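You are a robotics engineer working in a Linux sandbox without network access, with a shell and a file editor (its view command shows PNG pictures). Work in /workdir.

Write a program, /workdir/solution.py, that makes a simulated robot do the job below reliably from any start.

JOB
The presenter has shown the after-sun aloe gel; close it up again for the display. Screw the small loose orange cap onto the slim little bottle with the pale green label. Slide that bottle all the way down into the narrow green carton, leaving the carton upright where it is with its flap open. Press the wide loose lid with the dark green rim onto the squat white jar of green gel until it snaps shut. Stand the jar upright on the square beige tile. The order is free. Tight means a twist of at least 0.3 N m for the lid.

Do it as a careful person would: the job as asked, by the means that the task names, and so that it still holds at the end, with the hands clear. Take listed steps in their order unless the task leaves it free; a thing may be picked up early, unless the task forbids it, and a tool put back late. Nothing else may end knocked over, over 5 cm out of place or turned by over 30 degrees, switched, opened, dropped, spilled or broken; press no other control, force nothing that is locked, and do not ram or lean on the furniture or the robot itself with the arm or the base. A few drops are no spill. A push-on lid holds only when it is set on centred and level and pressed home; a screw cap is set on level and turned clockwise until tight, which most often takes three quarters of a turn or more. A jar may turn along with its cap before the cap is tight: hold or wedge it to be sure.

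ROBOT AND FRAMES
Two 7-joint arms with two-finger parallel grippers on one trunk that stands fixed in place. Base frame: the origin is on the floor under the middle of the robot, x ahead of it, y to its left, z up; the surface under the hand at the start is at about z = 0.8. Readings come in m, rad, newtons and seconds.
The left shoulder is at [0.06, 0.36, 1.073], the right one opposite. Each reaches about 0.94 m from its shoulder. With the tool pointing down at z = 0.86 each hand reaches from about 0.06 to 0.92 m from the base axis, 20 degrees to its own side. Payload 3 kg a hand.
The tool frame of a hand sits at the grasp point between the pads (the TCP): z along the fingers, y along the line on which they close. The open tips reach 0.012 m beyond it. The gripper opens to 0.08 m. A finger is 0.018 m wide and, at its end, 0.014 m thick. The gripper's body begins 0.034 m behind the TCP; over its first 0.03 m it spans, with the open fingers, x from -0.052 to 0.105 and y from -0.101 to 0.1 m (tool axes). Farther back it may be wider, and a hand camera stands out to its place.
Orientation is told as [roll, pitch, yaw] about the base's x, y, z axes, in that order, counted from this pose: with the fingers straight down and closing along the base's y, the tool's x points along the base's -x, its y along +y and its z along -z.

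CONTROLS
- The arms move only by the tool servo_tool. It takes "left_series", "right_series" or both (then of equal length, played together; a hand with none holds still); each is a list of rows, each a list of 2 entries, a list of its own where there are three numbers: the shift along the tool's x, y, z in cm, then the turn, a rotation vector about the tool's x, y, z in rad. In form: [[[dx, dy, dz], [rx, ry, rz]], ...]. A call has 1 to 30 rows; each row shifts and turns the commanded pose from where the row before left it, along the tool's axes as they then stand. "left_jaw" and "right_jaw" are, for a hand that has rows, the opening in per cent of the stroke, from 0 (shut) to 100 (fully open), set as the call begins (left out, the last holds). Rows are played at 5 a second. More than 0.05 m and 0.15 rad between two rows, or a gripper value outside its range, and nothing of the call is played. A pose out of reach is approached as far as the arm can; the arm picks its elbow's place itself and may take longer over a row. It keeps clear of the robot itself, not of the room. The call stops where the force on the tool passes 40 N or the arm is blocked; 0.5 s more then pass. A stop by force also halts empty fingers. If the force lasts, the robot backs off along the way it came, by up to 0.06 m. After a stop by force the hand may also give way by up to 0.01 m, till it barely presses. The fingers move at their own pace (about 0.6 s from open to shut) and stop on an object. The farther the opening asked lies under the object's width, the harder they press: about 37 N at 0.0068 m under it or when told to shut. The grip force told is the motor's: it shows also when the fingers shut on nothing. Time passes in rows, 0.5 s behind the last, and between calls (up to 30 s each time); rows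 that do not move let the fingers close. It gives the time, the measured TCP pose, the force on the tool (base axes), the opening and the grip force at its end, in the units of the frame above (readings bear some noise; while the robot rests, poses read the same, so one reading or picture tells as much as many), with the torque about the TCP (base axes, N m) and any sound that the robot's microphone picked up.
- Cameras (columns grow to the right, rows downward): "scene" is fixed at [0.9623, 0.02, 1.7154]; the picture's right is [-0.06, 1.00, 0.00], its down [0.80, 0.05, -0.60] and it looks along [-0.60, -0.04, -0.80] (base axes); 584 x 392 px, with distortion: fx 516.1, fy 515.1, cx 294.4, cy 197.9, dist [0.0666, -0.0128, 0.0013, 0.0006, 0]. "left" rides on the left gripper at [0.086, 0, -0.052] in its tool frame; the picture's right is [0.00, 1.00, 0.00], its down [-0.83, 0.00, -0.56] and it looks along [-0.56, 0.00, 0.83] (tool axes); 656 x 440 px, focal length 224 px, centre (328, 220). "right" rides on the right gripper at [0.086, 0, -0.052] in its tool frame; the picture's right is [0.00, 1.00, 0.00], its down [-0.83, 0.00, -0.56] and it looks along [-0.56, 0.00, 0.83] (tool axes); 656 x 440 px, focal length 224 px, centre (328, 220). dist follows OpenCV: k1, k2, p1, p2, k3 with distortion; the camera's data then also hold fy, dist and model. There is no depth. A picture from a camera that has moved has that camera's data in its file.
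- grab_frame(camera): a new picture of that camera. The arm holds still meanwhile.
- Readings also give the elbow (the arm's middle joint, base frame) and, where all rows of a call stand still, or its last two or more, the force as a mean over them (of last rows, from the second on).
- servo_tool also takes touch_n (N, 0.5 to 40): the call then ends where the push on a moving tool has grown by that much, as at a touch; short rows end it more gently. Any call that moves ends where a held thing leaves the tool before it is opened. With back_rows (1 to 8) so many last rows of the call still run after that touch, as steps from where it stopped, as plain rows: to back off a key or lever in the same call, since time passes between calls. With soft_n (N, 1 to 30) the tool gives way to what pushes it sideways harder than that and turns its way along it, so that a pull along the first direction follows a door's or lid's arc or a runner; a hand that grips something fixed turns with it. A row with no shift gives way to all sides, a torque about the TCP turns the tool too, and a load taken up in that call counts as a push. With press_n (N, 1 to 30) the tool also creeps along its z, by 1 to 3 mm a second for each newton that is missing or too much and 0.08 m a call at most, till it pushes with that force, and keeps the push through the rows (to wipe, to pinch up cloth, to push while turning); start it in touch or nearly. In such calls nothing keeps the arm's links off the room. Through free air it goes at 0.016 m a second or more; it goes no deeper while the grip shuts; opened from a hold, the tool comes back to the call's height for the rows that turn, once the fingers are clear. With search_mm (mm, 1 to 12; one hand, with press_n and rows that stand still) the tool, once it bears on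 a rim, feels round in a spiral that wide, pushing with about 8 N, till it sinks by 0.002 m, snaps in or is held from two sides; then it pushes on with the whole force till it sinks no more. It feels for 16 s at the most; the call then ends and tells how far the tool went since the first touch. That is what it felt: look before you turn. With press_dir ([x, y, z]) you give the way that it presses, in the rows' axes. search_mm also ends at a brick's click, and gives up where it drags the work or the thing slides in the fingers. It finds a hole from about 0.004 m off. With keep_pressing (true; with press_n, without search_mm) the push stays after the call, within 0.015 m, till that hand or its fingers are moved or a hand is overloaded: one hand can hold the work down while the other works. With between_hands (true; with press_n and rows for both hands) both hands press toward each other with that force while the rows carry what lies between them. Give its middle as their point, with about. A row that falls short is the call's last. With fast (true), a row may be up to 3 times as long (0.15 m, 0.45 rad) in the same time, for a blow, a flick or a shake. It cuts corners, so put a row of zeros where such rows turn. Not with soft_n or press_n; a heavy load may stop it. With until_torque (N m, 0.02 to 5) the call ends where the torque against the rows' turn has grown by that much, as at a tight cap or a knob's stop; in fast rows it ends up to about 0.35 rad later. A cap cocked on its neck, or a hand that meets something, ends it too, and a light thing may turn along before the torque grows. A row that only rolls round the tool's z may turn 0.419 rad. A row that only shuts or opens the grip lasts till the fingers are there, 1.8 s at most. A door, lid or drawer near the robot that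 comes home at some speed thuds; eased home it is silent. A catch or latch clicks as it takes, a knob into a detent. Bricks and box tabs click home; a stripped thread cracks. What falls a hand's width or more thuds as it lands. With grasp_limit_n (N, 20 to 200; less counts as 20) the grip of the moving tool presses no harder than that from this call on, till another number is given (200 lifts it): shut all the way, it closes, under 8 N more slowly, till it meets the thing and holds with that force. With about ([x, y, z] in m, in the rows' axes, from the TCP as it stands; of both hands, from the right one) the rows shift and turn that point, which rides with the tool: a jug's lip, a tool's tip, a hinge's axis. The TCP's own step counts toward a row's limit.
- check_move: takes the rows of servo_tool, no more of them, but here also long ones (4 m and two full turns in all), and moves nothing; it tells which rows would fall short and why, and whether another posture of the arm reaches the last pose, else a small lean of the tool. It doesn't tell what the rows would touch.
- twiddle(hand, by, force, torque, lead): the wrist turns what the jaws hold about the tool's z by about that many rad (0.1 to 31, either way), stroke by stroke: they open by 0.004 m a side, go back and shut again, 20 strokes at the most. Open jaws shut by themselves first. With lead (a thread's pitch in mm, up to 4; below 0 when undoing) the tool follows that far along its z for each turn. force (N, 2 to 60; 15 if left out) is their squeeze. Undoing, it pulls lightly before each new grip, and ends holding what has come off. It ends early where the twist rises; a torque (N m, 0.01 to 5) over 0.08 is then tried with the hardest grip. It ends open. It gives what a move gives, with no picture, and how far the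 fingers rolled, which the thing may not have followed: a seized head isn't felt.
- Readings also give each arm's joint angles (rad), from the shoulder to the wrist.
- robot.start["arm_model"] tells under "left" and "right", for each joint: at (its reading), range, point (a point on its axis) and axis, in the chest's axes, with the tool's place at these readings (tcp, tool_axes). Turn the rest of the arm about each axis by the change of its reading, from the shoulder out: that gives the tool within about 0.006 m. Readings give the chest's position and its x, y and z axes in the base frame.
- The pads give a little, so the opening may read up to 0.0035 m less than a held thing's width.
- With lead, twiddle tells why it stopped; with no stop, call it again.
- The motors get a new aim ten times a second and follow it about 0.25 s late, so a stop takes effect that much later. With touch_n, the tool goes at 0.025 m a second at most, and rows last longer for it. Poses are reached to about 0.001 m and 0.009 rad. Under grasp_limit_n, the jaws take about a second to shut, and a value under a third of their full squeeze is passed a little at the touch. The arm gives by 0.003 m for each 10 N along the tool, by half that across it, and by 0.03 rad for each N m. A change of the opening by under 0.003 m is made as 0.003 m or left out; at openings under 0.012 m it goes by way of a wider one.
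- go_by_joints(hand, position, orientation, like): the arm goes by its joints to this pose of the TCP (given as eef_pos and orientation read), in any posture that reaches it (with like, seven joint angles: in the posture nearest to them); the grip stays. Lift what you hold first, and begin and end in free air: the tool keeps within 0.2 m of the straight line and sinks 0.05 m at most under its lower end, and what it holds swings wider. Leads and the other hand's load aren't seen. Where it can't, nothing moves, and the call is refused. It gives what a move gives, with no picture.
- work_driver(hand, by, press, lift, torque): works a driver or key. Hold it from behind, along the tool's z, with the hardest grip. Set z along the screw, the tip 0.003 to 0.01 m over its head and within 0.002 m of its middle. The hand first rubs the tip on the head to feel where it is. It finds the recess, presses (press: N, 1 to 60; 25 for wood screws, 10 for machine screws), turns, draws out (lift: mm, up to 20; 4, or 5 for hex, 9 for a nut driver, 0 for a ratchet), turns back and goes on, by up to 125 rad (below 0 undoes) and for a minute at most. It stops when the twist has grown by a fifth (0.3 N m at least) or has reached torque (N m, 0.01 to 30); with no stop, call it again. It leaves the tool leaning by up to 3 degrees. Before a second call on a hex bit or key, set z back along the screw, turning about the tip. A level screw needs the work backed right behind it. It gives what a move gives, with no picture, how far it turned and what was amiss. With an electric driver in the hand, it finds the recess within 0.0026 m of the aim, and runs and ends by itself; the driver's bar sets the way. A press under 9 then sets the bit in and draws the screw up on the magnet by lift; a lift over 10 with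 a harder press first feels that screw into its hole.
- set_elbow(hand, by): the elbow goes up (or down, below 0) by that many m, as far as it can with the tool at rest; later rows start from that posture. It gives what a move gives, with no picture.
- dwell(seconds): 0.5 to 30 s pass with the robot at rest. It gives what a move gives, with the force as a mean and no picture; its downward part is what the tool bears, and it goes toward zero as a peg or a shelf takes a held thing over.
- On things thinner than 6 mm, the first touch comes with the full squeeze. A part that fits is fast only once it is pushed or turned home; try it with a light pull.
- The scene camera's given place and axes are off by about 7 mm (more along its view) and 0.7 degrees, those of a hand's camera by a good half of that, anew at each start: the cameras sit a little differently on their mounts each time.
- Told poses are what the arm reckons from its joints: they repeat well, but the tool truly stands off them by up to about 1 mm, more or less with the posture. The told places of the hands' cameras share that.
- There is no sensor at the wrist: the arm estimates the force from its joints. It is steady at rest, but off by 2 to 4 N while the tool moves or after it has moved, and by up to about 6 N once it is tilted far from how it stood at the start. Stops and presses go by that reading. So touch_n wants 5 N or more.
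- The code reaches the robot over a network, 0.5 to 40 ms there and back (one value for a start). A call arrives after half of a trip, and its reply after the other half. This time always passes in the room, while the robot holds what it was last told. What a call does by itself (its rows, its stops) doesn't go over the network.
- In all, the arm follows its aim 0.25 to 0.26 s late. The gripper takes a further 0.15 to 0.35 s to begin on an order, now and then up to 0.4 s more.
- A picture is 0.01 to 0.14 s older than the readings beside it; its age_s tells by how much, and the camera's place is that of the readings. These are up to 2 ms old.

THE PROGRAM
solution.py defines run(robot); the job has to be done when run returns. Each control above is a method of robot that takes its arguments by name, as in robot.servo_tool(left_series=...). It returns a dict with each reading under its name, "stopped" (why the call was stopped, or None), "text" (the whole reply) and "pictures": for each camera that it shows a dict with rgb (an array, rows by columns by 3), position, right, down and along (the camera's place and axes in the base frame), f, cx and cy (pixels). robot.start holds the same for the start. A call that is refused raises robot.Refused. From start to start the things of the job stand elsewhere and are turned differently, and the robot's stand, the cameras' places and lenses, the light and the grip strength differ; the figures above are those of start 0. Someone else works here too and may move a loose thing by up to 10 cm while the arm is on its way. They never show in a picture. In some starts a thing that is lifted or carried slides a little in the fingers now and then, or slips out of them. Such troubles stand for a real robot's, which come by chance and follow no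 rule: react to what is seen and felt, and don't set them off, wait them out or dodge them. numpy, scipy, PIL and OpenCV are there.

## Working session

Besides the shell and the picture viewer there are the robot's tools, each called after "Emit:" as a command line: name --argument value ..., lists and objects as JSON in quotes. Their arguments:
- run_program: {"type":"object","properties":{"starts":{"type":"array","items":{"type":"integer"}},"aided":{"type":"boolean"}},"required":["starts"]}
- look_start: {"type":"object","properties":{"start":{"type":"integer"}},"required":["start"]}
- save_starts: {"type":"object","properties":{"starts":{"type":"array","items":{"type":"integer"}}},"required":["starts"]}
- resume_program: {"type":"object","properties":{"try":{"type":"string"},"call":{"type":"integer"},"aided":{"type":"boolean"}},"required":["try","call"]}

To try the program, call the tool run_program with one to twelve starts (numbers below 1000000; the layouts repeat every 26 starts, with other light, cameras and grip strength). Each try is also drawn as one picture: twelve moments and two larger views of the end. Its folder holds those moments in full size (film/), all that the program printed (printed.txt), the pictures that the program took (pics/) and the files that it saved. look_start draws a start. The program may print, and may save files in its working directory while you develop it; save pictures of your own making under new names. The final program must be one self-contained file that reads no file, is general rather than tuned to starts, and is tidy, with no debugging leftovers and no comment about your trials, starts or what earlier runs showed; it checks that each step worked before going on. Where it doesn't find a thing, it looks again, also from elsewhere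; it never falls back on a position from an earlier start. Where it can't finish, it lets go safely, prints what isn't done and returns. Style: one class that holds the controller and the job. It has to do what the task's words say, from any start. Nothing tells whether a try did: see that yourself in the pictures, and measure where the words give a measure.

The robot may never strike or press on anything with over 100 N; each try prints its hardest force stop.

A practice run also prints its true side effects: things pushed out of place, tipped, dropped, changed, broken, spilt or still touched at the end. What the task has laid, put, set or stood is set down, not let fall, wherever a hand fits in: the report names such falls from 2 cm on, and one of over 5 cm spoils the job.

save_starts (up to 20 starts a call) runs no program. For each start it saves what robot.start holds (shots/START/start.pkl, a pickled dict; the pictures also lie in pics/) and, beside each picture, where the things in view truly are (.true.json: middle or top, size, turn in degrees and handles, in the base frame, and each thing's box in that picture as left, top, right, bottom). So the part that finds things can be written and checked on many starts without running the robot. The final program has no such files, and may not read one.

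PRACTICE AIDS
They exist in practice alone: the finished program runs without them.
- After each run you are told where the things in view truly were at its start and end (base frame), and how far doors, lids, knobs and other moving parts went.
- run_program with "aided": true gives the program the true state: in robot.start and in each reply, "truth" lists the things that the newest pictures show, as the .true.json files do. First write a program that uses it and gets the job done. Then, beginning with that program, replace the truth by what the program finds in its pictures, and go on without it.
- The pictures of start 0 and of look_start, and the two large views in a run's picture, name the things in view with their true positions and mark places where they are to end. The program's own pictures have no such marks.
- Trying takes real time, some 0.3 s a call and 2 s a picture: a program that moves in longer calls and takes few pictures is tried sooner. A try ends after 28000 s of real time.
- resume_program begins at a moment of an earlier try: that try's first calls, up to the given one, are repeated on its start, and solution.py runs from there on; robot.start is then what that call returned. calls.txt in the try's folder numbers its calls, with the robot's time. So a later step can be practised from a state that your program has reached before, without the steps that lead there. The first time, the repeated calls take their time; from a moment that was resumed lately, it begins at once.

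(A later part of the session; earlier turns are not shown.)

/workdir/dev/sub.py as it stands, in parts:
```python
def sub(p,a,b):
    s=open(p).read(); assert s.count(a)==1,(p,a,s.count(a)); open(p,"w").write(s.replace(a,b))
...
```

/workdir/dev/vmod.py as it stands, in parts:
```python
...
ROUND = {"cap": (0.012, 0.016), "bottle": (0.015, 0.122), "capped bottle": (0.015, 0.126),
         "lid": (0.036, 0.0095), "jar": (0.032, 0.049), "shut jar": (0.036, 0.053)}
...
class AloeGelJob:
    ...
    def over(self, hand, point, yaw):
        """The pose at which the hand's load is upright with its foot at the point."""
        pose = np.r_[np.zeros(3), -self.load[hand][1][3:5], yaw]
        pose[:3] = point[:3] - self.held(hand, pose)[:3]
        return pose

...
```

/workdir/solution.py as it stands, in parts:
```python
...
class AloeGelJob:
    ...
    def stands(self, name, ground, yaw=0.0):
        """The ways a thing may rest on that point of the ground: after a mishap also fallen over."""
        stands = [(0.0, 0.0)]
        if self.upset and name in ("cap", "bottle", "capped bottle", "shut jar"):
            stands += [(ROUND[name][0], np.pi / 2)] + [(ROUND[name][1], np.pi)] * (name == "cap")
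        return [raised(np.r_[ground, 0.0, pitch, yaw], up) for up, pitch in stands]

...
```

```bash
cd /workdir/dev; cat src/c_vision.py
```

```text
    # ---- Seeing ----

    def look(self, hand):
        """A new picture of the hand's camera, sorted by colours that are judged against the cloth's."""
        picture = self.robot.grab_frame(camera=hand)["pictures"][hand]
        rgb = np.asarray(picture["rgb"], np.float32)
        red, green, blue = cv2.split(np.log(cv2.GaussianBlur(rgb, (0, 0), 0.8) + 12))
        tone = np.dstack([red - green, blue - green, green])
        glare = (red > np.log(260)) & (red > green + 0.05)
        some = tone[:280:4, ::4][~glare[:280:4, ::4]]
        cloth = some[np.all((some > [0.05, -0.35, 4.4]) & (some < [0.4, -0.05, 6.0]), axis=1)]
        tone -= np.median(cloth if len(cloth) else some, axis=0)
        # Where the red has run into its limit, the blue still tells beige from cloth.
        tone[glare, 0] = np.maximum(tone[glare, 0], np.minimum(-1.4 * tone[glare, 1], 0.1))
        colour = {}
        for name, ranges in COLOURS.items():
            beyond = (tone - np.clip(tone, *np.float32(ranges).T)) / np.float32(COLOUR_SLACK)
            colour[name] = np.exp(-0.5 * np.einsum("ijk,ijk->ij", beyond, beyond))
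        colour["white in any light"] = np.maximum(colour["white"], 0.3)
        colour["pale"] = np.maximum(colour["pale"], colour["bleached"] * (green > np.log(240)))
        rgb = cv2.GaussianBlur(rgb, (0, 0), 0.6)
        grey = rgb @ np.float32([0.5, 0.3, 0.2])
        shade = {"light": grey, "dark": -grey, "orange": rgb[..., 0] - rgb[..., 2],
                 "pale": tone @ np.float32([-200, -350, 0]), "beige": tone @ np.float32([900, -540, 0])}
        free = np.zeros(grey.shape, np.uint8)
        free[3:-45, 3:-3] = 1
        view = SimpleNamespace(pose=self.pose(hand), mount=MOUNT, focal=picture["f"], colour=colour, shade=shade,
                               centre=np.array([picture["cx"], picture["cy"]]) - 0.5, free=free)
        if hand not in self.mount:
            self.mount[hand] = self.calibrate(view)
        view.mount = self.mount[hand]
        return masked(view, [placed(block(box[:3], box[3:]) @ DOWN, view.pose) for box in finger_boxes(self.opening(hand))])

    def calibrate(self, view):
        """Works out how the camera sits on its mount from where it sees the open finger pads."""
        view = altered(view, pose=np.zeros(6))
        edges = self.edges(view, "pads", np.r_[MOUNT[0], 0, 0, 0], 2.0)
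        shifts = MOUNT[0] + block([-0.012] * 3, [0.012] * 3, (25, 25, 25))
        at, grey = project(view, edges[:, :3] + shifts[:, None]), np.log(view.shade["light"] + 20)
        contrast = np.clip(pixels(grey, at + 2 * edges[:, 3:5]) - pixels(grey, at - 2 * edges[:, 3:5]), 0, 0.6)
        place = self.fit([view], "pads", np.r_[shifts[contrast.sum(1).argmax()], 0, 0, 0], 0.004 * np.eye(6))[0]
        return MOUNT[0] - (place[:3] - MOUNT[0]) @ turn_of(place), turn_of(place).T @ MOUNT[1]

    def likeness(self, views, name, places):
        """How well, from 0 to 1, the thing's colours are seen at each place in its two best views."""
        scores, turns = [], turn_of(places)
        for view in views:
            logs = parts = shown = turned = 0.0
            camera = np.einsum("ni,nij->nj", eye(view) - places[:, :3], turns)
            for colour, surface in SURFACES[name]:
                ray = camera[:, None] - surface[:, :3]
                weight = np.maximum((ray * surface[:, 3:]).sum(2) / np.linalg.norm(ray, axis=2) - 0.1, 0.0)
                at = project(view, surface[:, :3] @ turns.swapaxes(1, 2) + places[:, None, :3])
                seen = weight * pixels(view.free, at)
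                share = (seen * pixels(view.colour[colour], at)).sum(1) / (seen.sum(1) + 1e-9)
                count = np.minimum(seen.sum(1), 1.0)
                logs, parts = logs + count * np.log(share + 0.02), parts + count
                shown, turned = shown + seen.sum(1), turned + weight.sum(1)
            scores.append(np.exp(logs / (parts + 1e-9)) * np.minimum(shown / (0.6 * turned + 1e-9), 1.0))
        return np.sort(scores, axis=0)[-2:].mean(axis=0)

    def edges(self, view, name, place, reach):
        """Rows of: a point on the thing's outline, its normal in the picture, the edge along that, its strength."""
        found = []
        for shade, corners in OUTLINES[name]:
            at = project(view, placed(corners[:, :3], place))
            shown = (((eye(view) - place[:3]) @ turn_of(place) - corners[:, :3]) * corners[:, 3:]).sum(1) >= 0
            ring = cv2.convexHull(at.astype(np.float32), returnPoints=False)[:, 0]
            points, normals = [np.zeros((0, 3))], [np.zeros((0, 2))]
            for a, b in zip(ring, np.roll(ring, -1)):
                length = np.linalg.norm(at[b] - at[a])
                if 0.3 < length < 1000 and (shown[a] or shown[b]):
                    shares = (np.arange(1 + length // 3)[:, None] + 0.5) / (1 + length // 3)
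                    points.append(corners[a, :3] + shares * (corners[b] - corners[a])[:3])
                    normals.append(np.ones_like(shares) * (at[b] - at[a])[::-1] * [1, -1] / length)
            points, normals = np.vstack(points), np.vstack(normals)
            at, steps = project(view, placed(points, place)), np.arange(-reach - 1, reach + 1.1, 0.5)
            line = at[:, None] + steps[:, None] * normals[:, None]
            profile = map_coordinates(view.shade[shade], [line[..., 1], line[..., 0]], order=1, mode="nearest")
            drop, steps = np.maximum(profile[:, :-2] - profile[:, 2:], 1e-3), steps[1:-1]
            peak = np.argmax(drop * np.exp(-0.5 * (steps / reach) ** 2), axis=1)
            near = drop ** 2 * (np.abs(np.arange(len(steps)) - peak[:, None]) <= 2)
            edge = (at * normals).sum(1) + near @ steps / near.sum(1)
            strength = np.clip(np.sqrt(near.max(1)) / 16 - 0.2, 0.0, 1.0)
            found.append(np.c_[points, normals, edge, strength][pixels(view.free, at) > 0])
        return np.vstack(found)

    def fit(self, views, name, place, ways):
        """Fits the outlines to the edges by changing the place in these ways, each of a likely size.

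        Gives the place, and the share of the outlines that edges bear out."""
        def misses(step):
            return np.concatenate([(project(view, placed(rows[:, :3], place + step @ ways)) * rows[:, 3:5]).sum(1) - rows[:, 5]
                                   for view, rows in zip(views, edges)])

        step = np.zeros(len(ways))
        for reach in (5.0, 3.0, 2.0):
            edges = [self.edges(view, name, place + step @ ways, reach) for view in views]
            strength = np.vstack(edges)[:, 6]
            step = least_squares(lambda step: np.r_[misses(step) * strength, 2 * step], step, loss="cauchy", ftol=1e-4).x
        agreement = np.exp(-0.5 * misses(step) ** 2 / min(len(views), 2))
        return place + step @ ways, strength @ agreement / (len(strength) + 1)

    def judge(self, views, name, place, ways):
        place, support = self.fit(views, name, place, np.array(ways))
        return self.likeness(views, name, place[None])[0] * np.sqrt(support), place

    def search(self, views, name, rest, reach):
        """Score and place of the best match within that reach in x and y, resting as in the place given."""
        def places(tries):
            return np.c_[tries[:, :3] - turn_of(tries) @ [0.0, 0.0, key], tries[:, 3:]]

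        colour, surface = SURFACES[name][0]
        key, half = surface[:, 2].mean(), np.r_[reach * np.ones(2), 0.0]
        spots = along(rest, key) + block(-half, half, (half / 0.002).astype(int) + 1)
        hits = sum(pixels(view.colour[colour] * view.free, project(view, spots)) > 0.4 for view in views)
        turns, odds = name not in ROUND or lies(rest), hits ** 2 + 0.001
        spots = self.chance.choice(spots, np.clip(hits.sum() * (2 + 8 * turns), 50, 2500), p=odds / odds.sum())
        tries = np.c_[spots, np.tile(rest[3:], (len(spots), 1))]
        any_yaw = turns and half[0] > 0.02
        tries[1::2, 5] += any_yaw * self.chance.uniform(-np.pi, np.pi, len(tries) // 2)
        for scatter in (0.012, 0.012, 0.009) * int(any_yaw) + (0.006, 0.004, 0.002, 0.001, 0.0):
            best = tries[np.argsort(-self.likeness(views, name, places(tries)))[:40]]
            nudges = self.chance.normal(size=(8, len(best), 6)) * scatter * [1, 1, 0, 0, 0, 30 * turns]
            tries = np.vstack([best, *(best + nudges)])
        ways = np.diag([0.004, 0.004, 0, 0, 0, 0.1])[[0, 1, 5] if turns else [0, 1]]
        if name == "cap":
            best[::7, 5] = rest[5] + turns * np.linspace(-1.3, 1.3, 6)
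            score, place = best_of(self.judge(views, name, place, ways) for place in places(best[::7]))
            return score, self.right_way_round(views, place)
        starts = places(best[:1])
        if any_yaw:
            quarters = np.split(places(best[0] + np.outer(np.radians(np.arange(-45, 315, 5)), np.eye(6)[5])), 4)
            starts = [quarter[self.likeness(views, name, quarter).argmax()] for quarter in quarters]
        return best_of(self.judge(views, name, place, ways) for place in starts)

    def right_way_round(self, views, place):
        """The cap's place, end for end if need be: its open end is darker than the rim around it."""
        height, doubt = ROUND["cap"][1], 0.0
        for view in views:
            for end, outward in ((0.0, -1.0), (height, 1.0)):
                middle, rim = (placed(drum(radius, end, count=12), place) for radius in (0.003, 0.0102))
                ray = eye(view) - middle[0]
                shown = outward * turn_of(place)[:, 2] @ ray / np.linalg.norm(ray)
                if shown > 0.25 and pixels(view.free, project(view, middle)).all():
                    inside, around = (np.median(pixels(view.shade["light"], project(view, ring))) for ring in (middle, rim))
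                    doubt += shown * outward * np.sign(around - 1.22 * inside)
        return np.r_[along(place, height), 0.0, np.pi - place[4], place[5] + np.pi] if doubt > 0 else place

    def stands(self, name, ground, yaw=0.0):
        """The ways a thing may rest on that point of the ground: after a mishap also fallen over or leaning."""
        stands = [(0.0, 0.0)]
        if self.upset and name in ("cap", "bottle", "capped bottle", "shut jar"):
            stands += [(ROUND[name][0], np.pi / 2)] + [(ROUND[name][1], np.pi)] * (name == "cap")
        if self.upset and name == "lid":
            stands += [(ROUND[name][0] * np.sin(pitch), pitch) for pitch in (0.8, 0.95, 1.1)]
        return [raised(np.r_[ground, 0.0, pitch, yaw], up) for up, pitch in stands]

    def rests(self, name):
        """Where to search for a thing, on the table and the tile, and how far around."""
        rests = [(rest, np.array([0.325, 0.52])) for rest in self.stands(name, [0.575, 0.0, TABLE])]
        if self.tile is not None and name in ROUND:
            rests += [(rest, TILE[0]) for rest in self.stands(name, along(self.tile, TILE[1]))]
        return rests + [(self.tile, 0.012)] * (name == "tile" and self.tile is not None)

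    def find_things(self, views):
        """Finds the things of the job anew and maps the rest; gives the names of those not found."""
        self.tile, self.at, missing = self.at.get("tile", self.tile), {}, []
        for name, *closed in (("carton", "full carton"), ("bottle", "capped bottle"), ("jar", "shut jar"),
                              ("lid",), ("cap",), ("tile",)):
            if any(name in PARTS.get(whole, ()) for whole in self.at):
                continue
            score, place, found = best_of((*self.search(views, shape, *rest), shape)
                                          for shape in [name, *self.begun.intersection(closed)] for rest in self.rests(shape))
            if score < SURE:
                missing.append(name)
                continue
            self.at[found] = place
            if found != "tile":
                views = [masked(view, [placed(solid, place) for solid in SOLIDS[found]]) for view in views]
        cells = block([0.2, -0.55, TABLE], [0.92, 0.55, TABLE], (73, 111, 1))
        seen = sum(pixels(view.free, project(view, cells)) for view in views)
        bare = sum(pixels(view.free * np.maximum(view.colour["cloth"], view.colour["beige"]), project(view, cells)) for view in views)
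        taken = binary_opening((bare < 0.25 * seen).reshape(111, 73), np.ones((2, 2))).ravel()
        self.clutter = cells[taken] + [0, 0, 0.025]
        return missing

    def survey(self):
        """Looks the table over with both hands' cameras, from more places while something is missing."""
        views = []
        for lookouts in LOOKOUTS:
            for hand in HANDS:
                self.park(OTHER[hand])
                self.park(hand)
                self.jaws(hand, STROKE)
                for x, y, z, pitch in lookouts:
                    self.move(hand, np.array([x, y * SIDE[hand], z, 0.0, pitch, 0.0]))
                    views.append(self.look(hand))
            self.park(hand)
            if not self.find_things(views):
                return

    def observe(self, hand, wanted=None):
        """Looks at the hand's load and at all that is in view; true if the wanted thing is seen."""
        view, seen = self.look(hand), False
        if self.load[hand]:
            self.inspect(hand, altered(view, pose=np.zeros(6)))
            view = masked(view, [placed(SOLIDS[self.load[hand][0]][0], self.held(hand, view.pose))])
        for name in sorted(self.at, key=lambda name: (name == "tile", np.linalg.norm((self.at[name][:3] - eye(view))[:2]))):
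            near = self.search([view], name, self.at[name], 0.012)
            score, found = near if near[0] > SURE + 0.1 else best_of([near, self.search([view], name, self.at[name], 0.12)])
            if score > SURE if name == wanted else score > 0.78 and near[0] < SURE:
                self.at[name], seen = found, seen or name == wanted
            view = masked(view, [placed(solid, self.at[name]) for solid in SOLIDS[name]])
        return seen

    def study_cap(self):
        """Tells from close by which way up the cap has come to rest."""
        place = self.at["cap"]
        ground = np.r_[along(place, 0.008)[:2], lowest("cap", place)]
        for hand in HANDS:
            pose = self.stance(hand, ground + [0, 0, 0.08], STROKE, ("cap",))
            if pose is not None:
                self.travel(hand, pose)
                view = self.look(hand)
                score, found = best_of(self.search([view], "cap", rest, 0.02) for rest in self.stands("cap", ground, place[5]))
                self.at["cap"] = found if score > SURE else place
                return

    def inspect(self, hand, view):
        """Measures how the load sits in the fingers, where it may have slid. The open jar shows too little for that."""
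        name, grip = self.load[hand]
        if name == "jar":
            return
        roll, pitch = (np.r_[np.cross(turn, grip[:3]), turn] for turn in np.eye(3)[:2])
        ways = [*np.diag([0.002, 0.001, 0.003, 0, 0, 0])[:3], 0.01 * roll, 0.02 * pitch]
        score, found = self.judge([view], name, grip, ways)
        if score < 0.8:
            score, found = best_of([(score + 0.05, found)] + [
                self.judge([view], name, raised(grip, slide) + swing * pitch, ways)
                for slide in (0.003, 0.0, -0.003, -0.006, -0.009) for swing in (0.0, -0.07, 0.07)])
        if score < SURE + 0.05:
            raise RuntimeError(f"the {name} does not sit well in the fingers")
        self.load[hand] = (name, found)

    def check_whole(self, hand, place):
        """Checks, after a lift by the cap or lid, that the body has not stayed behind at the place."""
        name, grip = self.load[hand]
        body, top, height = CLOSED[name]
        score, found = self.search([self.look(hand)], body, place, 0.006)
        if score > SURE + 0.1:
            self.at[body], self.load[hand] = found, (top, np.r_[along(grip, height), grip[3:]])
            self.made_fast.discard(top)
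            raise RuntimeError(f"only the {top} came along")
```

```bash
cd /workdir/dev; cat src/d_job.py; cat src/z_run.py
```

```text
    # ---- Picking and placing ----

    def held(self, hand, pose=None):
        """The place of the hand's load with the hand at that pose, or where it is aimed."""
        pose, grip = self.aim[hand] if pose is None else pose, self.load[hand][1]
        return np.r_[placed(grip[:3], pose)[0], pose[3:] + grip[3:]]

    def over(self, hand, point, yaw):
        """The pose at which the hand's load is upright with its foot at the point."""
        pose = np.r_[np.zeros(3), -self.load[hand][1][3:5], yaw]
        pose[:3] = point[:3] - self.held(hand, pose)[:3]
        return pose

    def sight(self, hand, name, pose):
        """Goes to the pose and finds the thing anew from there, else from higher up and other sides."""
        high = max(pose[2] + 0.02, TABLE + 0.2 - (self.load[hand][1][2] if self.load[hand] else 0.0))
        way = np.sign(self.mid_yaw(hand, pose) - pose[5])
        for lookout in [pose] + [np.r_[self.at[name][:2], high, 0.0, 0.0, pose[5] + turn * way] for turn in (1.2, 2.4)]:
            self.travel(hand, lookout)
            if self.observe(hand, name):
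                return
        raise RuntimeError(f"the {name} is not where it was")

    def approach(self, hand, name, plan, *heights):
        """Comes in to these heights over the planned pose, and gives the pose that suits the thing as last seen."""
        top = GRIP[name][0] if name in GRIP else 0.0
        for _ in range(4):
            pose, before = plan(), self.obstacles()
            if pose is None:
                raise RuntimeError(f"the {hand} hand cannot get at the {name}")
            for height in heights:
                was, near = self.at[name], backed(pose, height)
                self.sight(hand, name, near)
                if np.abs(self.obstacles() - before).max() > 0.01:
                    break
                if abs(self.aim[hand][5] - near[5]) > 0.5:
                    self.travel(hand, near)
                pose = pose + np.r_[along(self.at[name], top) - along(was, top), np.zeros(3)]
            else:
                return pose
        raise RuntimeError(f"the {name} does not stay where it was seen")

    def holds(self, name):
        """The ways to take a thing as it rests, best first: height along it, width there and leans of the hand."""
        height, width, _ = GRIP[name]
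        body = [(z, 2 * ROUND[name][0]) for z in (0.06, 0.085, 0.025) if "bottle" in name]
        if self.at[name][4] == 0:
            return [(height, width, (0.0,)), (height, width, LEANS)] + [(*hold, (-0.8, 0.8, 1.2)) for hold in body[:2]]
        ends = [END_TO_END] if name == "cap" and lies(self.at[name]) else []
        return [(height, width, STEEP)] + [(*hold, (0.0, *LEANS)) for hold in [(height, width)] + body + ends]

    def grip_stance(self, hand, name, hold=None, place=None, without=()):
        """The pose for taking a thing with that hold, from straight above if none is given, or None."""
        place = self.at[name] if place is None else place
        height, width, leans = hold or (*GRIP[name][:2], (0.0,))
        point = along(place, height)
        point[2] = max(point[2], lowest(name, place) + GRIP["cap"][0])
        yaws = None
        if lies(place):
            yaw = place[5] + np.pi / 2 * ((height, width) == END_TO_END)
            yaws = [yaw] if leans == STEEP else [yaw, yaw + np.pi]
        return self.stance(hand, point, GRIP[name][2], (name, *without), leans, yaws)

    def pick(self, hand, name, hold=None):
        self.park(OTHER[hand])
        width, gap = (hold or GRIP[name])[1], GRIP[name][2]
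        self.jaws(hand, gap)
        afar = 0.2 - GRIP[name][0] * (self.at[name][4] == 0)
        pose = self.approach(hand, name, lambda: self.grip_stance(hand, name, hold), afar, 0.04)
        self.move(hand, backed(pose, 0.04), backed(pose, 0.018))
        if self.touch(hand, pose, 8.0) and self.pose(hand)[2] > pose[2] + 0.002:
            raise RuntimeError(f"the fingers met something above the {name}")
        if self.pose(hand)[2] < pose[2] - 0.001:
            self.move(hand, raised(self.aim[hand], 0.001))
        self.jaws(hand, 0.0)
        if not -0.004 < self.opening(hand) - width < (0.008 if self.at[name][4] else 0.001):
            self.jaws(hand, gap)
            raise RuntimeError(f"the fingers missed the {name}")
        place, at = self.at.pop(name), self.pose(hand)
        foot, axis = (place - at)[:3] @ turn_of(at), turn_of(place)[:, 2] @ turn_of(at)
        self.load[hand] = (name, np.array([foot[0], 0.0, foot[2], 0.0, np.arctan2(axis[0], axis[2]), 0.0]))
        self.gap[hand] = width
        self.move(hand, backed(pose, 0.025), step=0.01)
        self.move(hand, backed(pose, 0.06), step=0.02)
        if name in CLOSED:
            self.check_whole(hand, place)
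        self.observe(hand)

    def settled(self, hand, pose, ground):
        """The place where the load comes to rest if it is let go at that pose, on ground of that height."""
        rest, radius = self.held(hand, pose), ROUND[self.load[hand][0]][0]
        if abs(rest[4]) < 0.5:
            return np.r_[rest[:2], ground, np.zeros(3)]
        return np.r_[rest[:2], ground + radius, 0.0, np.pi / 2, rest[5] + np.pi * (rest[4] < 0)]

    def put_stance(self, hand, place):
        """The pose that sets the load on the place: upright, or else lying so that it can be stood up next."""
        name, grip = self.load[hand]
        radius, height = ROUND[name]
        wanted = np.pi / 2 * (abs(self.held(hand)[4]) > 2.4) - grip[4]
        leans = [lean for lean in wanted + np.arange(0, 0.5 * np.arctan(2 * radius / height), 0.1) if abs(lean) < 0.9]
        fallback = None
        for lean in leans + [self.aim[hand][4]]:
            point = place[:3] - [0, 0, lowest(name, self.held(hand, np.array([0, 0, 0, 0, lean, 0.0])))]
            for pose in self.stances(hand, point, GRIP[name][2], leans=(lean,), laden=True):
                pose[2] = point[2]
                rest = self.settled(hand, pose, place[2])
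                if not lies(rest) or self.grip_stance(hand, name, (*GRIP[name][:2], STEEP), rest) is not None:
                    return pose
                fallback = pose if fallback is None else fallback
        return fallback

    def put(self, hand, place):
        name, pose = self.load[hand][0], self.put_stance(hand, place)
        if pose is None:
            raise RuntimeError(f"there is no room to put the {name} down")
        self.travel(hand, raised(pose, 0.03))
        if not self.touch(hand, raised(pose, -0.015)):
            raise RuntimeError(f"the {name} did not come to stand")
        self.at[name] = self.settled(hand, self.aim[hand], place[2])
        self.release(hand, GRIP[name][2])
        self.move(hand, backed(self.aim[hand], 0.05))

    def release(self, hand, gap):
        self.load[hand] = None
        self.jaws(hand, gap)

    def set_on(self, hand, seat, depth):
        """Lowers a cap or lid at points ever farther round its seat, till it sinks past the rim."""
        name = self.load[hand][0]
        for k in range(20):
            pose = seat + np.r_[0.0005 * np.sqrt(k) * np.array([np.cos(2.4 * k), np.sin(2.4 * k)]), np.zeros(4)]
            above = raised(pose, depth + 0.004)
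            self.move(hand, raised(self.aim[hand], above[2] - self.aim[hand][2]) if k else raised(above, 0.01), above)
            if not self.touch(hand, raised(pose, -0.006), step=0.003):
                raise RuntimeError(f"there is nothing under the {name}")
            if self.pose(hand)[2] < seat[2] + 0.5 * depth:
                return
        raise RuntimeError(f"the {name} does not go over the rim")

    def by_space(self, spots, near, skip=(), least=0.0):
        """Those spots with that much bare table around them, the roomiest and nearest first."""
        points = np.vstack([self.obstacles(skip), self.clutter])
        tall = np.where(points[:, 2] > TABLE + 0.07, 0.06, 0.0)
        apart = np.linalg.norm(points[:, :2] - spots[:, None, :2], axis=2)
        merit = 5 * (apart - tall).min(axis=1, initial=0.12) - np.linalg.norm(spots - near[:3], axis=1)
        return [spots[k] for k in np.argsort(-merit) if apart[k].min(initial=1.0) > least]

    def free_spot(self, name, hands, near):
        """A bare place with room around it that all these hands reach."""
        spots = block([0.3, -0.4, TABLE], [0.8, 0.44, TABLE], (26, 43, 1))
        for hand in hands:
            spots = spots[np.abs(np.linalg.norm((spots - self.shoulder(hand))[:, :2], axis=1) - 0.59) < 0.14]
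        for spot in self.by_space(spots, near, (name,), ROUND[name][0] + 0.02):
            place = np.r_[spot, np.zeros(3)]
            if all(self.grip_stance(hand, name, place=place) is not None for hand in hands):
                return place
        raise RuntimeError(f"there is no free spot for the {name}")

    def taker(self, name, first, without=()):
        """A hand and a hold with which a thing can be taken where it is, or None."""
        return next(((hand, hold) for hold in self.holds(name) for hand in (first, OTHER[first])
                     if self.grip_stance(hand, name, hold, without=without) is not None), None)

    def bring(self, name, to):
        """Sets a thing on a free spot within reach of the hand 'to'."""
        hand, hold = self.taker(name, to) or (None, None)
        if hand is None:
            raise RuntimeError(f"no hand can get at the {name}")
        spot = self.free_spot(name, {hand, to}, self.at[name])
        self.pick(hand, name, hold)
        self.put(hand, spot)

    def lay_open(self, name, hand):
        """Sees to it, with as few moves as will do, that the hand can take a thing from above; a fallen one is moved once."""
        others = sorted(set(ROUND) & set(self.at) - {name})
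        few = [(), *combinations(others, 1)]
        for moves in few + [(name,), *combinations(others, 2)] + [(*first, name) for first in few[1:]]:
            if ((name in moves or not self.at[name][4] and self.grip_stance(hand, name, without=moves) is not None)
                    and all(self.taker(moved, hand, moves[:k]) for k, moved in enumerate(moves))):
                for moved in moves:
                    self.bring(moved, hand)
                return
        raise RuntimeError(f"the {name} is hemmed in")

    def take(self, hand, name):
        """Gets a thing into the hand, gripped from straight above, also out of the other hand."""
        if self.load[OTHER[hand]]:
            self.put(OTHER[hand], self.free_spot(name, HANDS, self.aim[OTHER[hand]]))
        if not self.load[hand]:
            self.lay_open(name, hand)
            self.pick(hand, name)

    def make_ready(self, *names):
        """Checks that these things have been found, and stands up those that have fallen over."""
        for _ in range(6):
            for name in names:
                if name not in self.at:
                    raise RuntimeError(f"the {name} is not to be seen")
            if self.upset and "cap" in names:
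                self.study_cap()
            fallen = [name for name in names if self.at[name][4]]
            if not fallen:
                return
            self.lay_open(fallen[0], "left")
            self.survey()
        raise RuntimeError(f"the {fallen[0]} does not stand up")

    # ---- The bottle ----

    def stroke_stance(self, hand):
        """The first pose of a long clockwise stroke over the bottle, or None."""
        point = self.at["bottle"][:3] + [0, 0, GRIP["capped bottle"][0]]
        first, last = (np.r_[point, 0.0, 0.0, self.mid_yaw(hand, point) + yaw] for yaw in (2.4, -2.4))
        room = self.room(hand, between(first, last, 1.0, 0.15), self.obstacles(("bottle", "cap")), GRIP["cap"][2])
        return first if room > 0.01 and self.comes_to(hand, first) and self.reaches(hand, last) else None

    def screw(self, hand, angle, sink=0.0, **options):
        """Turns the load clockwise about the upright through its top, sinking by that much on the way."""
        start = self.aim[hand]
        top = along(self.held(hand), ROUND[self.load[hand][0]][1] - 0.008)
        shares = np.linspace(0.0, 1.0, 2 + int(abs(angle) / 0.12))[1:]
        return self.glide(hand, *[np.r_[placed(start[:3] - top, np.r_[top - [0, 0, sink * share], 0, 0, -angle * share])[0],
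                                        start[3:] - [0, 0, angle * share]] for share in shares], **options)

    def screw_cap_on(self, hand):
        """Screws the cap onto the standing bottle and lifts the two by it."""
        if self.stroke_stance(hand) is None:
            self.bring("bottle", hand)
        self.take(hand, "cap")
        self.begun.add("capped bottle")
        yaw = self.approach(hand, "bottle", lambda: self.stroke_stance(hand), 0.04)[5]
        self.set_on(hand, self.over(hand, raised(self.at["bottle"], 0.112), yaw), 0.0095)
        seat = self.pose(hand)[2]
        self.glide(hand, raised(self.aim[hand], -0.0025))
        stopped = self.screw(hand, 4.8, 0.0024)
        self.check_loads()
        self.load[hand] = ("capped bottle", raised(np.r_[self.load[hand][1][:3], np.zeros(3)], -CLOSED["capped bottle"][2]))
        sunk, place = seat - self.pose(hand)[2], self.at.pop("bottle")
        self.move(hand, raised(self.aim[hand], 0.04), step=0.01)
        self.check_whole(hand, place)
        self.observe(hand)
        if stopped or sunk < 0.0012:
            raise RuntimeError("the cap did not take the thread")

    def meeting(self, hand):
        """Where the bottle's foot is held, and the poses from which the other hand grips it from the side.

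        It is so high that the level forearm passes over everything on the table."""
        helper, points = OTHER[hand], np.vstack([self.obstacles(), self.clutter])
        spots = block([0.45, -0.05, 1.03], [0.6, 0.1, 1.09], (4, 4, 3)) * [1, SIDE[hand], 1]
        for spot in self.by_space(spots, self.aim[hand]):
            side = np.r_[spot, 0.0, -1.45, SIDE[hand] * np.pi / 2]
            ready = side - np.r_[0.0, 0.07 * SIDE[hand], np.zeros(4)]
            foot = np.r_[spot - [0, 0, 0.05], 0.0, 0.0, self.mid_yaw(hand, spot) + 2.0]
            top = self.over(hand, foot, foot[5])
            if (self.room(helper, [side, ready], points, STROKE) > 0.025
                    and self.room(hand, between(top, top - [0, 0, 0, 0, 0, 4.0], 1.0, 0.3), points, 0.044, True) > 0.025
                    and self.reaches(helper, side, ready) and self.reaches(hand, top)):
                return foot, ready, side
        raise RuntimeError("there is no room for the hands to meet")

    def tighten_cap(self, hand):
        """The other hand holds the bottle while this one twists the cap tight and grips it anew by its top."""
        helper = OTHER[hand]
        foot, ready, side = self.meeting(hand)
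        self.travel(hand, self.over(hand, foot, foot[5]))
        self.observe(hand)
        self.move(hand, self.over(hand, foot, foot[5]))
        self.jaws(helper, STROKE)
        above = np.r_[ready[0], ready[1] - 0.08 * SIDE[hand], 1.18, ready[3:]]
        self.move(helper, above)
        try:
            self.move(helper, ready - np.r_[0.0, 0.02 * SIDE[hand], np.zeros(4)], ready)
            self.move(helper, side, step=0.02)
            self.jaws(helper, 0.0)
            if abs(self.opening(helper) - 2 * ROUND["bottle"][0]) > 0.004:
                raise RuntimeError("the bottle is not between the fingers")
            self.twist(hand)
            self.made_fast.add("cap")
            name, grip = self.load[hand]
            self.jaws(hand, GRIP[name][2])
            lift = 0.129 + grip[2]
            self.move(hand, raised(self.aim[hand], lift))
            self.jaws(hand, 0.0)
            self.load[hand], self.gap[hand] = (name, raised(grip, -lift)), GRIP[name][1]
        finally:
            self.jaws(helper, STROKE)
            self.move(helper, ready, above)
            self.park(helper)

    def twist(self, hand):
        """Turns the cap on till the fingers slip, and checks the twist that the two wrists have felt."""
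        def between_wrists():
            return (self.now[hand + "_torque"][2] - self.now[OTHER[hand] + "_torque"][2]) / 2

        slack, felt = between_wrists(), []
        for step in range(16):
            self.screw(hand, 0.23)
            self.check_loads()
            felt.append(between_wrists() - slack)
            if step >= 9 and np.convolve(felt, np.ones(3) / 3, "valid").max() > TIGHT:
                self.screw(hand, -0.03)
                return
        raise RuntimeError("the cap does not get tight")

    def carton_stance(self, hand):
        """The pose with the fingertips just over the carton's mouth, clear of the flap, or None."""
        place = self.at["carton"]
        yaws = [place[5] + turn + off for turn in (0.0, np.pi) for off in (-0.5, 0.0, 0.5)]
        return self.stance(hand, place[:3] + [0, 0, CARTON[2] + TIP + 0.002], 0.032, ("carton", "capped bottle"),
                           yaws=yaws, least=0.005)

    def box_bottle(self, hand):
        pose = self.approach(hand, "carton", lambda: self.carton_stance(hand), 0.19)
        mouth = self.over(hand, raised(self.at["carton"], CARTON[2] + 0.008), pose[5])
        self.move(hand, raised(mouth, 0.02), mouth, step=0.02)
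        self.begun.add("full carton")
        deep = raised(mouth, pose[2] - mouth[2])
        if self.touch(hand, deep, step=0.005) and self.pose(hand)[2] > deep[2] + 0.005:
            raise RuntimeError("the bottle caught on the carton")
        self.release(hand, 0.032)
        self.at["full carton"] = self.at.pop("carton")
        self.park(hand)

    def bottle_is_packed(self):
        return "full carton" in self.at

    def pack_bottle(self):
        self.make_ready("carton", *(["capped bottle"] if "capped bottle" in self.at else ["bottle", "cap"]))
        if "bottle" in self.at:
            self.screw_cap_on("left")
        if "cap" not in self.made_fast:
            self.take("left", "capped bottle")
            self.tighten_cap("left")
        hand = next((hand for hand in HANDS if self.carton_stance(hand) is not None), "left")
        self.take(hand, "capped bottle")
        self.box_bottle(hand)

    # ---- The jar ----

    def lid_stance(self, hand):
        return self.stance(hand, self.at["jar"][:3] + [0, 0, 0.057], STROKE, ("jar", "lid"))

    def tile_stance(self, hand):
        """The pose over the tile's middle, or near it, at which the hand can stand the jar, or None."""
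        points = self.at["tile"][:3] + [0, 0, TILE[1] + 0.057] + np.vstack([np.zeros(3), 0.012 * circle(6)])
        poses = (self.stance(hand, point, STROKE, ("jar", "shut jar")) for point in points)
        return next((pose for pose in poses if pose is not None), None)

    def shut_jar(self, hand):
        """Presses the lid onto the standing jar till it snaps, and lifts the two by it."""
        if self.lid_stance(hand) is None:
            self.bring("jar", hand)
        self.take(hand, "lid")
        self.begun.add("shut jar")
        yaw = self.approach(hand, "jar", lambda: self.lid_stance(hand), 0.07)[5]
        self.heard = ""
        self.set_on(hand, self.over(hand, raised(self.at["jar"], 0.0448), yaw), 0.0045)
        for _ in range(6):
            self.glide(hand, raised(self.aim[hand], -0.003), step=0.002)
            if "snap" in self.heard or self.now[hand + "_ft_force"][2] > 26:
                break
        if "snap" not in self.heard:
            raise RuntimeError("the lid did not snap")
        self.made_fast.add("lid")
        grip = self.load[hand][1]
        self.load[hand] = ("shut jar", np.r_[grip[:2], self.at.pop("jar")[2] - self.pose(hand)[2], np.zeros(3)])
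        self.move(hand, raised(self.pose(hand), 0.025), step=0.005)

    def jar_is_stood(self):
        if not {"shut jar", "tile"} <= set(self.at) or "lid" not in self.made_fast:
            return False
        jar, tile = self.at["shut jar"], self.at["tile"]
        return jar[4] == 0 and np.abs((jar - tile)[:3] @ turn_of(tile))[:2].max() < TILE[0] - ROUND["jar"][0]

    def stand_jar(self):
        self.make_ready("tile", *(["shut jar"] if "shut jar" in self.at else ["jar", "lid"]))
        hands = sorted(HANDS[::-1], key=lambda hand: (self.tile_stance(hand) is None) + 2 * sum(
            self.grip_stance(hand, name) is None for name in ("jar", "lid") if name in self.at))
        if "jar" in self.at:
            self.shut_jar(hands[0])
        hand = next((hand for hand in hands if self.tile_stance(hand) is not None), hands[0])
        self.take(hand, "shut jar")
        self.made_fast.add("lid")
        pose = self.approach(hand, "tile", lambda: self.tile_stance(hand), 0.11)
        self.put(hand, np.r_[pose[:2], TABLE + TILE[1]])
        self.park(hand)

    # ---- The job ----

    def let_go(self, hand):
        """Sets down what the hand holds, on a free spot if it can, and takes the hand out of the way."""
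        self.aim[hand] = self.pose(hand)
        with suppress(RuntimeError):
            if self.load[hand]:
                self.move(hand, raised(self.aim[hand], 0.05), step=0.01)
                self.observe(hand)
        with suppress(RuntimeError):
            if self.load[hand]:
                self.put(hand, self.free_spot(self.load[hand][0], (hand,), self.aim[hand]))
        with suppress(RuntimeError):
            if self.load[hand]:
                self.touch(hand, raised(self.aim[hand], TABLE - self.aim[hand][2]))
                self.release(hand, GRIP[self.load[hand][0]][2])
        with suppress(RuntimeError):
            self.park(hand)

    def work(self):
        tasks = [(self.pack_bottle, self.bottle_is_packed, "the bottle is not capped and in its carton"),
                 (self.stand_jar, self.jar_is_stood, "the jar is not shut and on its tile")]
        for tries_left in range(10, -1, -1):
            try:
                self.survey()
                undone = [task for task, is_done, _ in tasks if not is_done()]
                if not undone or not tries_left:
                    break
                for task in undone:
                    task()
            except (RuntimeError, self.robot.Refused) as setback:
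                print("Setback:", setback)
                for hand in HANDS:
                    self.let_go(hand)
                self.upset, self.slant = True, self.chance.uniform(-2.0, 2.0)
                tasks.reverse()
        for _, is_done, lack in tasks:
            if not is_done():
                print("Not done:", lack)


def run(robot):
    AloeGelJob(robot).work()
```

```bash
cd /workdir/dev; cat t33.py; cat vt.py; cat src/x_dev.py src/y_plain.py src/y_upset.py src/y_drop.py; cat lg.sh sub.py
```

```text
from vt import *
for r in ["023_start2020","023_start2011","023_start2010","023_start2018"]:
    A=shots("/workdir/runs/"+r); j=V(); [j.view(s) for s in A[:4]]
    k=[i for i,s in enumerate(A) if s["load"] and s["load"][0]=="lid"][0]; S=[s for s in A[k:] if s["tag"]=="survey"][:4]
    vs=[j.view(s) for s in S]; j.upset=True; j.begun={"shut jar","full carton","capped bottle"}; t=time.time(); m=j.find_things(vs); t=time.time()-t
    vm=[masked(v,[placed(s,p) for n,p in j.at.items() if n not in("lid","tile") for s in SOLIDS[n]]) for v in vs]
    print(r,S[0]["call"],m,round(t,1),{n:np.round(p,3).tolist() for n,p in j.at.items() if "jar" in n or n=="lid"},S[3]["truth"]["lid"]["centre"],S[3]["truth"]["lid"]["tilt"],[round(float(j.search(vm,"lid",*q)[0]),2) for q in j.rests("lid")])
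import sys, glob, time, numpy as np, cv2, os
from views import *
src="".join(open("src/"+f).read() for f in ("a_head.py","b_motion.py","c_vision.py","d_job.py"))
if not os.path.exists("vmod.py") or open("vmod.py").read()!=src: open("vmod.py","w").write(src)
import vmod; from vmod import *
class Fake:
    def __init__(s): s.start={h+k:[0,0,0] for h in HANDS for k in("_eef_pos","_orientation")}
    def grab_frame(s,camera): return {"pictures":{camera:s.pic}}
class V(AloeGelJob):
    def __init__(s): s.P={h:np.zeros(6) for h in HANDS}; s.O={}; super().__init__(Fake())
    def pose(s,h): return s.P[h].copy()
    def opening(s,h): return s.O[h]
    def set(s,shot): s.robot.pic=shot["pic"]; h=shot["cam"]; s.P[h]=np.array(shot["pose"]); s.O[h]=shot["opening"] or 0.08; return h
    def view(s,shot): v=s.look(s.set(shot)); v.shot=shot; return v
def true(shot,n):
    t=shot["truth"][{"capped bottle":"bottle","shut jar":"jar","full carton":"carton"}.get(n,n)]
    z=t["centre"][2]-t["size"][2]/2
    return np.array([*t["centre"][:2],.8 if abs(z-.8)<.0015 else z,0,0,np.radians(t["yaw"]+90)])
RUNS=sorted(glob.glob("/workdir/runs/009*")+glob.glob("/workdir/runs/010*"))
def setup(r):
    A=shots(r); j=V(); return j,A,[j.view(s) for s in A if s["tag"]=="survey"][:4]


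import json, traceback, time
class Dev(AloeGelJob):
    def __init__(self, robot):
        super().__init__(robot)
        self.f = open("out.txt", "w"); self.T = {}; self.calls = 0; self.shots = []; self.absorb(robot.start)
    def absorb(self, reply):
        for t in reply.get("truth") or []:
            n = t["name"]
            if n == "lid": n = "cap" if t["size"][0] < 0.04 else "lid"
            if n == "gel carton" and "top" in t: continue
            n = {"aloe gel bottle": "bottle", "aloe gel jar": "jar", "gel carton": "carton", "swatch tile": "tile"}.get(n, n)
            if n in ("cap", "bottle", "jar", "lid", "carton", "tile"): self.T[n] = t
    def note(self, *a):
        print("  #", *[np.round(x, 4) if isinstance(x, (float, np.ndarray)) else x for x in a], file=self.f, flush=True)
    def who(self):
        return "/".join(list(dict.fromkeys(f.name for f in traceback.extract_stack()[:-2] if f.name not in ("glide", "servo", "sight", "run", "work", "<module>", "_run_code", "_run_module_as_main", "move", "look")))[-2:])
    def servo(self, hand, rows, **o):
        before = dict(self.T)
        s = super().servo(hand, rows, **o); self.calls += 1; self.absorb(self.now); n = self.now
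        ch = [f"{k}{v['centre']}y{v['yaw']:.0f}t{v['tilt']}" for k, v in self.T.items() if k in before and (v["centre"], v["yaw"], v["tilt"]) != (before[k]["centre"], before[k]["yaw"], before[k]["tilt"])]
        print(f"{self.calls} t{n['time']:.0f} {self.who()} {hand[0]} {n[hand+'_eef_pos']}{n[hand+'_orientation']} F{n[hand+'_ft_force']} Tz{n[hand+'_torque'][2]}/{n[OTHER[hand]+'_torque'][2]} o{n[hand+"_opening"]} g{n[hand+"_gripper_force"]} {("E", n[hand+"_elbow"], np.round(n[hand+"_joint angles"],2).tolist()) if self.JOINTS or abs(n[hand+"_orientation"][1]) > 0.5 else ""} {('TOUCH' if 'as much as was asked' in (s or '') else s or '')[:120]} {n.pop('heard', '')} {' '.join(ch)}".replace(", ", ","), file=self.f, flush=True)
        return s
    def look(self, hand):
        robot = self.robot; got = {}
        class R:
            start = robot.start
            def grab_frame(s, camera): got.update(robot.grab_frame(camera=camera)); return got
        self.robot = R()
        try: v = super().look(hand)
        finally: self.robot = robot
        self.calls += 1; self.absorb(got); L = self.load[hand]
        self.shots.append(dict(call=self.calls, cam=hand, tag=self.who(), truth=dict(self.T), pose=self.pose(hand).tolist(), opening=self.opening(hand), load=L and (L[0], L[1].tolist()), at={k: p.tolist() for k, p in self.at.items()}))
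        json.dump(self.shots, open("shots.json", "w")); self.note("shot", len(self.shots) - 1, self.who())
        return v
    def err(self, n, p):
        t = self.T.get({"capped bottle": "bottle", "shut jar": "jar", "full carton": "carton"}.get(n, n))
        if t is None: return np.round(p, 3).tolist()
        return np.round(1e3 * (placed(np.array([0, 0, t["size"][2] / 2]), p)[0] - t["centre"]), 1).tolist()
    def search(self, views, name, rest, reach):
        s, p = super().search(views, name, rest, reach); self.sc[name] = max(self.sc.get(name, 0), round(float(s), 2)); return s, p
    sc = {}; JOINTS = False
    def find_things(self, views):
        self.sc = {}; m = super().find_things(views)
        self.note("found", {n: (self.sc[n], self.err(n, p), round(float(p[4]), 1)) for n, p in self.at.items()}, "missing", [(n, self.sc[n]) for n in m], len(self.clutter)); return m
    def observe(self, hand, wanted=None):
        old = dict(self.at); self.sc = {}; r = super().observe(hand, wanted)
        self.note("saw", wanted, r, wanted and (self.sc[wanted], self.err(wanted, self.at[wanted])), [("MOVED", n, self.sc[n], self.err(n, p)) for n, p in self.at.items() if n != wanted and p is not old[n] or np.linalg.norm((p - old[n])[:2]) > 0.012]); return r
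    def judge(self, *a):
        r = super().judge(*a); self.best = max(getattr(self, "best", 0), r[0]); return r
    def inspect(self, hand, view):
        self.best = 0
        try: super().inspect(hand, view)
        finally: n, g = self.load[hand]; self.note("held", n, round(float(self.best), 2), g, self.err(n, self.held(hand, self.pose(hand))))
    def let_go(self, hand):
        if hand == "left": self.note("SETBACK", traceback.format_exc().strip().splitlines()[-1])
        super().let_go(hand)


def run(robot):
    Dev(robot).work()


def run(robot):
    Dev.JOINTS = True; job = Dev(robot); job.upset = True; job.begun = {"capped bottle", "shut jar"}; job.made_fast = {"lid"}
    job.tile = np.array([0.453, -0.274, 0.8, 0, 0, np.radians(41)])
    job.work()


PLAN = ["lid", "shut jar"]; TILT = 0
class Drop(Dev):
    def __init__(self, robot):
        super().__init__(robot)
        self.rng = np.random.default_rng(int(robot.start["pictures"]["scene"]["rgb"].sum()) % 100000)
        self.plan = {n: 1 for n in PLAN}
    def travel(self, hand, goal):
        n = self.load[hand] and self.load[hand][0]
        if n in self.plan:
            self.plan[n] -= 1
            if self.plan[n] == 0:
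                if TILT:
                    spot = self.free_spot(n, (hand,), self.aim[hand]); part = raised(self.over(hand, spot, self.mid_yaw(hand, spot) + self.rng.uniform(-2, 2)), 0.03)
                    super().travel(hand, part); part = part + [0, 0, 0, 0, TILT, 0]; self.move(hand, part); goal = part
                else:
                    share = self.rng.uniform(0.3, 0.9); part = self.aim[hand] + share * (goal - self.aim[hand]); part[2] = goal[2]
                    super().travel(hand, part)
                    self.glide(hand, part + (goal - part) * 0.9, step=0.02, **{hand + "_jaw": min(100, 100 * (self.gap[hand] + 0.004) / STROKE)})
                self.note("DROP", n)
                self.servo(hand, [STILL] * 3, **{hand + "_jaw": 100}); self.servo(hand, [STILL], **{hand + "_jaw": 0}); self.check_loads()
        super().travel(hand, goal)


def run(robot):
    Drop(robot).work()
#!/bin/bash
# lg.sh RUN [pattern to drop]
grep -v "survey\|park\|# shot\|saw None False None \[\]${2:+\\|$2}" /workdir/runs/$1*/out.txt | sed 's/ F\[[^]]*\]//' | cut -c1-${W:-230}
def sub(p,a,b):
    s=open(p).read(); assert s.count(a)==1,(p,a,s.count(a)); open(p,"w").write(s.replace(a,b))
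def between(p,a,b,new):
    s=open(p).read(); i=s.index(a); k=s.index(b,i); open(p,"w").write(s[:i]+new+s[k:])
A,B,C,D,X="src/a_head.py","src/b_motion.py","src/c_vision.py","src/d_job.py","src/x_dev.py"
```

```bash
cd /workdir/dev; python - <<'E'
from sub import *
sub(C,'''        if self.upset and name == "lid":
            stands += [(ROUND[name][0] * np.sin(pitch), pitch) for pitch in (0.8, 0.95, 1.1)]
''','')
sub(C,"after a mishap also fallen over or leaning.","after a mishap also fallen over.")
E
timeout 500 python t33.py; for r in 023_start2020 023_start2011; do echo == $r; grep -n "DROP\|SETBACK\|found" /workdir/runs/$r/out.txt | cut -c1-330 | head -12; done
```

```text
023_start2020 117 ['lid'] 2.1 {'jar': [0.579, 0.14, 0.8, 0.0, 0.0, 0.0]} [0.594, 0.099, 0.832] 56 [0.37]
023_start2011 158 [] 3.8 {'jar': [0.601, 0.06, 0.8, 0.0, 0.0, 0.0], 'lid': [0.608, 0.026, 0.8, 0.0, 0.0, 0.0]} [0.6, 0.016, 0.831] 52 [0.62]
023_start2010 104 [] 2.0 {'jar': [0.432, 0.153, 0.8, 0.0, 0.0, 0.0], 'lid': [0.547, 0.052, 0.8, 0.0, 0.0, 0.0]} [0.545, 0.052, 0.805] 0 [0.99]
023_start2018 88 [] 2.0 {'jar': [0.405, 0.242, 0.8, 0.0, 0.0, 0.0], 'lid': [0.482, 0.15, 0.8, 0.0, 0.0, 0.0]} [0.484, 0.149, 0.805] 0 [0.8]
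== 023_start2020
15:  # found {'carton': (0.9, [-1.6, 1.3, 0.0], 0.0), 'bottle': (0.73, [-2.1, 0.7, 0.0], 0.0), 'jar': (0.83, [-2.7, 1.8, -0.5], 0.0), 'lid': (0.88, [-3.1, 2.4, 0.0], 0.0), 'cap': (0.88, [-2.8, 1.3, 0.0], 0.0), 'tile': (0.83, [0.6, 3.8, 0.0], 0.0)} missing [] 2053
136:  # DROP lid
139:  # SETBACK RuntimeError: the lid slipped out of the right hand
154:  # found {'full carton': (0.91, [-1.9, 1.5, 0.0], 0.0), 'jar': (0.78, [-1.5, 1.0, -0.5], 0.0), 'tile': (0.84, [0.4, 3.9, 0.0], 0.0)} missing [('lid', 0.32)] 2114
163:  # found {'full carton': (0.91, [-2.0, 1.5, 0.0], 0.0), 'jar': (0.75, [-1.7, 0.4, -0.5], 0.0), 'tile': (0.8, [0.5, 3.5, 0.0], 0.0)} missing [('lid', 0.34)] 2101
173:  # found {'full carton': (0.91, [-1.9, 1.9, 0.0], 0.0), 'jar': (0.78, [-1.7, 0.5, -0.5], 0.0), 'tile': (0.79, [-0.0, 3.8, 0.0], 0.0)} missing [('lid', 0.34)] 2654
174:  # SETBACK RuntimeError: the lid is not to be seen
187:  # found {'full carton': (0.87, [-2.2, 1.5, 0.0], 0.0), 'jar': (0.76, [-1.9, 1.1, -0.5], 0.0), 'tile': (0.81, [0.4, 3.6, 0.0], 0.0)} missing [('lid', 0.32)] 2105
196:  # found {'full carton': (0.87, [-2.2, 1.4, 0.0], 0.0), 'jar': (0.73, [-2.0, 0.4, -0.5], 0.0), 'tile': (0.79, [0.6, 3.4, 0.0], 0.0)} missing [('lid', 0.35)] 2111
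205:  # found {'full carton': (0.89, [-1.9, 1.7, 0.0], 0.0), 'jar': (0.76, [-1.9, 0.5, -0.5], 0.0), 'tile': (0.79, [0.0, 3.6, 0.0], 0.0)} missing [('lid', 0.32)] 2666
206:  # SETBACK RuntimeError: the lid is not to be seen
219:  # found {'full carton': (0.88, [-1.5, 1.4, 0.0], 0.0), 'jar': (0.76, [-1.5, 1.0, -0.5], 0.0), 'tile': (0.83, [0.7, 3.9, 0.0], 0.0)} missing [('lid', 0.32)] 2072
== 023_start2011
15:  # found {'carton': (0.51, [-0.1, -0.7, 0.0], 0.0), 'bottle': (0.88, [0.1, -0.7, 0.0], 0.0), 'jar': (0.85, [0.7, -1.0, -0.5], 0.0), 'lid': (0.95, [0.2, -0.8, 0.0], 0.0), 'cap': (0.95, [0.5, -0.4, 0.0], 0.0), 'tile': (0.86, [2.7, 0.1, 0.0], 0.0)} missing [] 1689
124:  # SETBACK RuntimeError: the bottle caught on the carton
147:  # found {'carton': (0.87, [-0.2, -0.6, 0.0], 0.0), 'capped bottle': (0.87, [0.3, -0.5, 0.0], 0.0), 'jar': (0.95, [0.6, -0.9, -0.5], 0.0), 'lid': (0.94, [0.1, -0.7, 0.0], 0.0), 'tile': (0.86, [2.7, 0.3, 0.0], 0.0)} missing [] 1692
188:  # DROP lid
191:  # SETBACK RuntimeError: the lid slipped out of the right hand
206:  # found {'carton': (0.9, [0.1, -0.7, 0.0], 0.0), 'capped bottle': (0.89, [0.5, -0.6, 0.0], 0.0), 'jar': (0.77, [0.6, -1.2, -0.5], 0.0), 'lid': (0.55, [8.4, 10.1, -26.0], 0.0), 'tile': (0.85, [2.7, 0.3, 0.0], 0.0)} missing [] 1674
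241:  # SETBACK RuntimeError: the fingers met something above the jar
257:  # found {'full carton': (0.87, [0.1, -0.6, 0.0], 0.0), 'jar': (0.77, [-0.1, -0.4, -0.5], 0.0), 'tile': (0.85, [2.9, 0.3, 0.0], 0.0)} missing [('lid', 0.48)] 1686
266:  # found {'full carton': (0.87, [0.2, -0.5, 0.0], 0.0), 'jar': (0.77, [-0.1, -0.1, -0.5], 0.0), 'tile': (0.84, [3.3, -0.2, 0.0], 0.0)} missing [('lid', 0.5)] 1667
275:  # found {'full carton': (0.89, [0.0, -0.5, 0.0], 0.0), 'jar': (0.8, [-0.1, -0.1, -0.5], 0.0), 'tile': (0.86, [3.2, -0.2, 0.0], 0.0)} missing [('lid', 0.48)] 2332
276:  # SETBACK RuntimeError: the lid is not to be seen
289:  # found {'full carton': (0.87, [0.1, -0.6, 0.0], 0.0), 'jar': (0.79, [-0.1, -0.2, -0.5], 0.0), 'tile': (0.86, [2.8, 0.0, 0.0], 0.0)} missing [('lid', 0.47)] 1689
```

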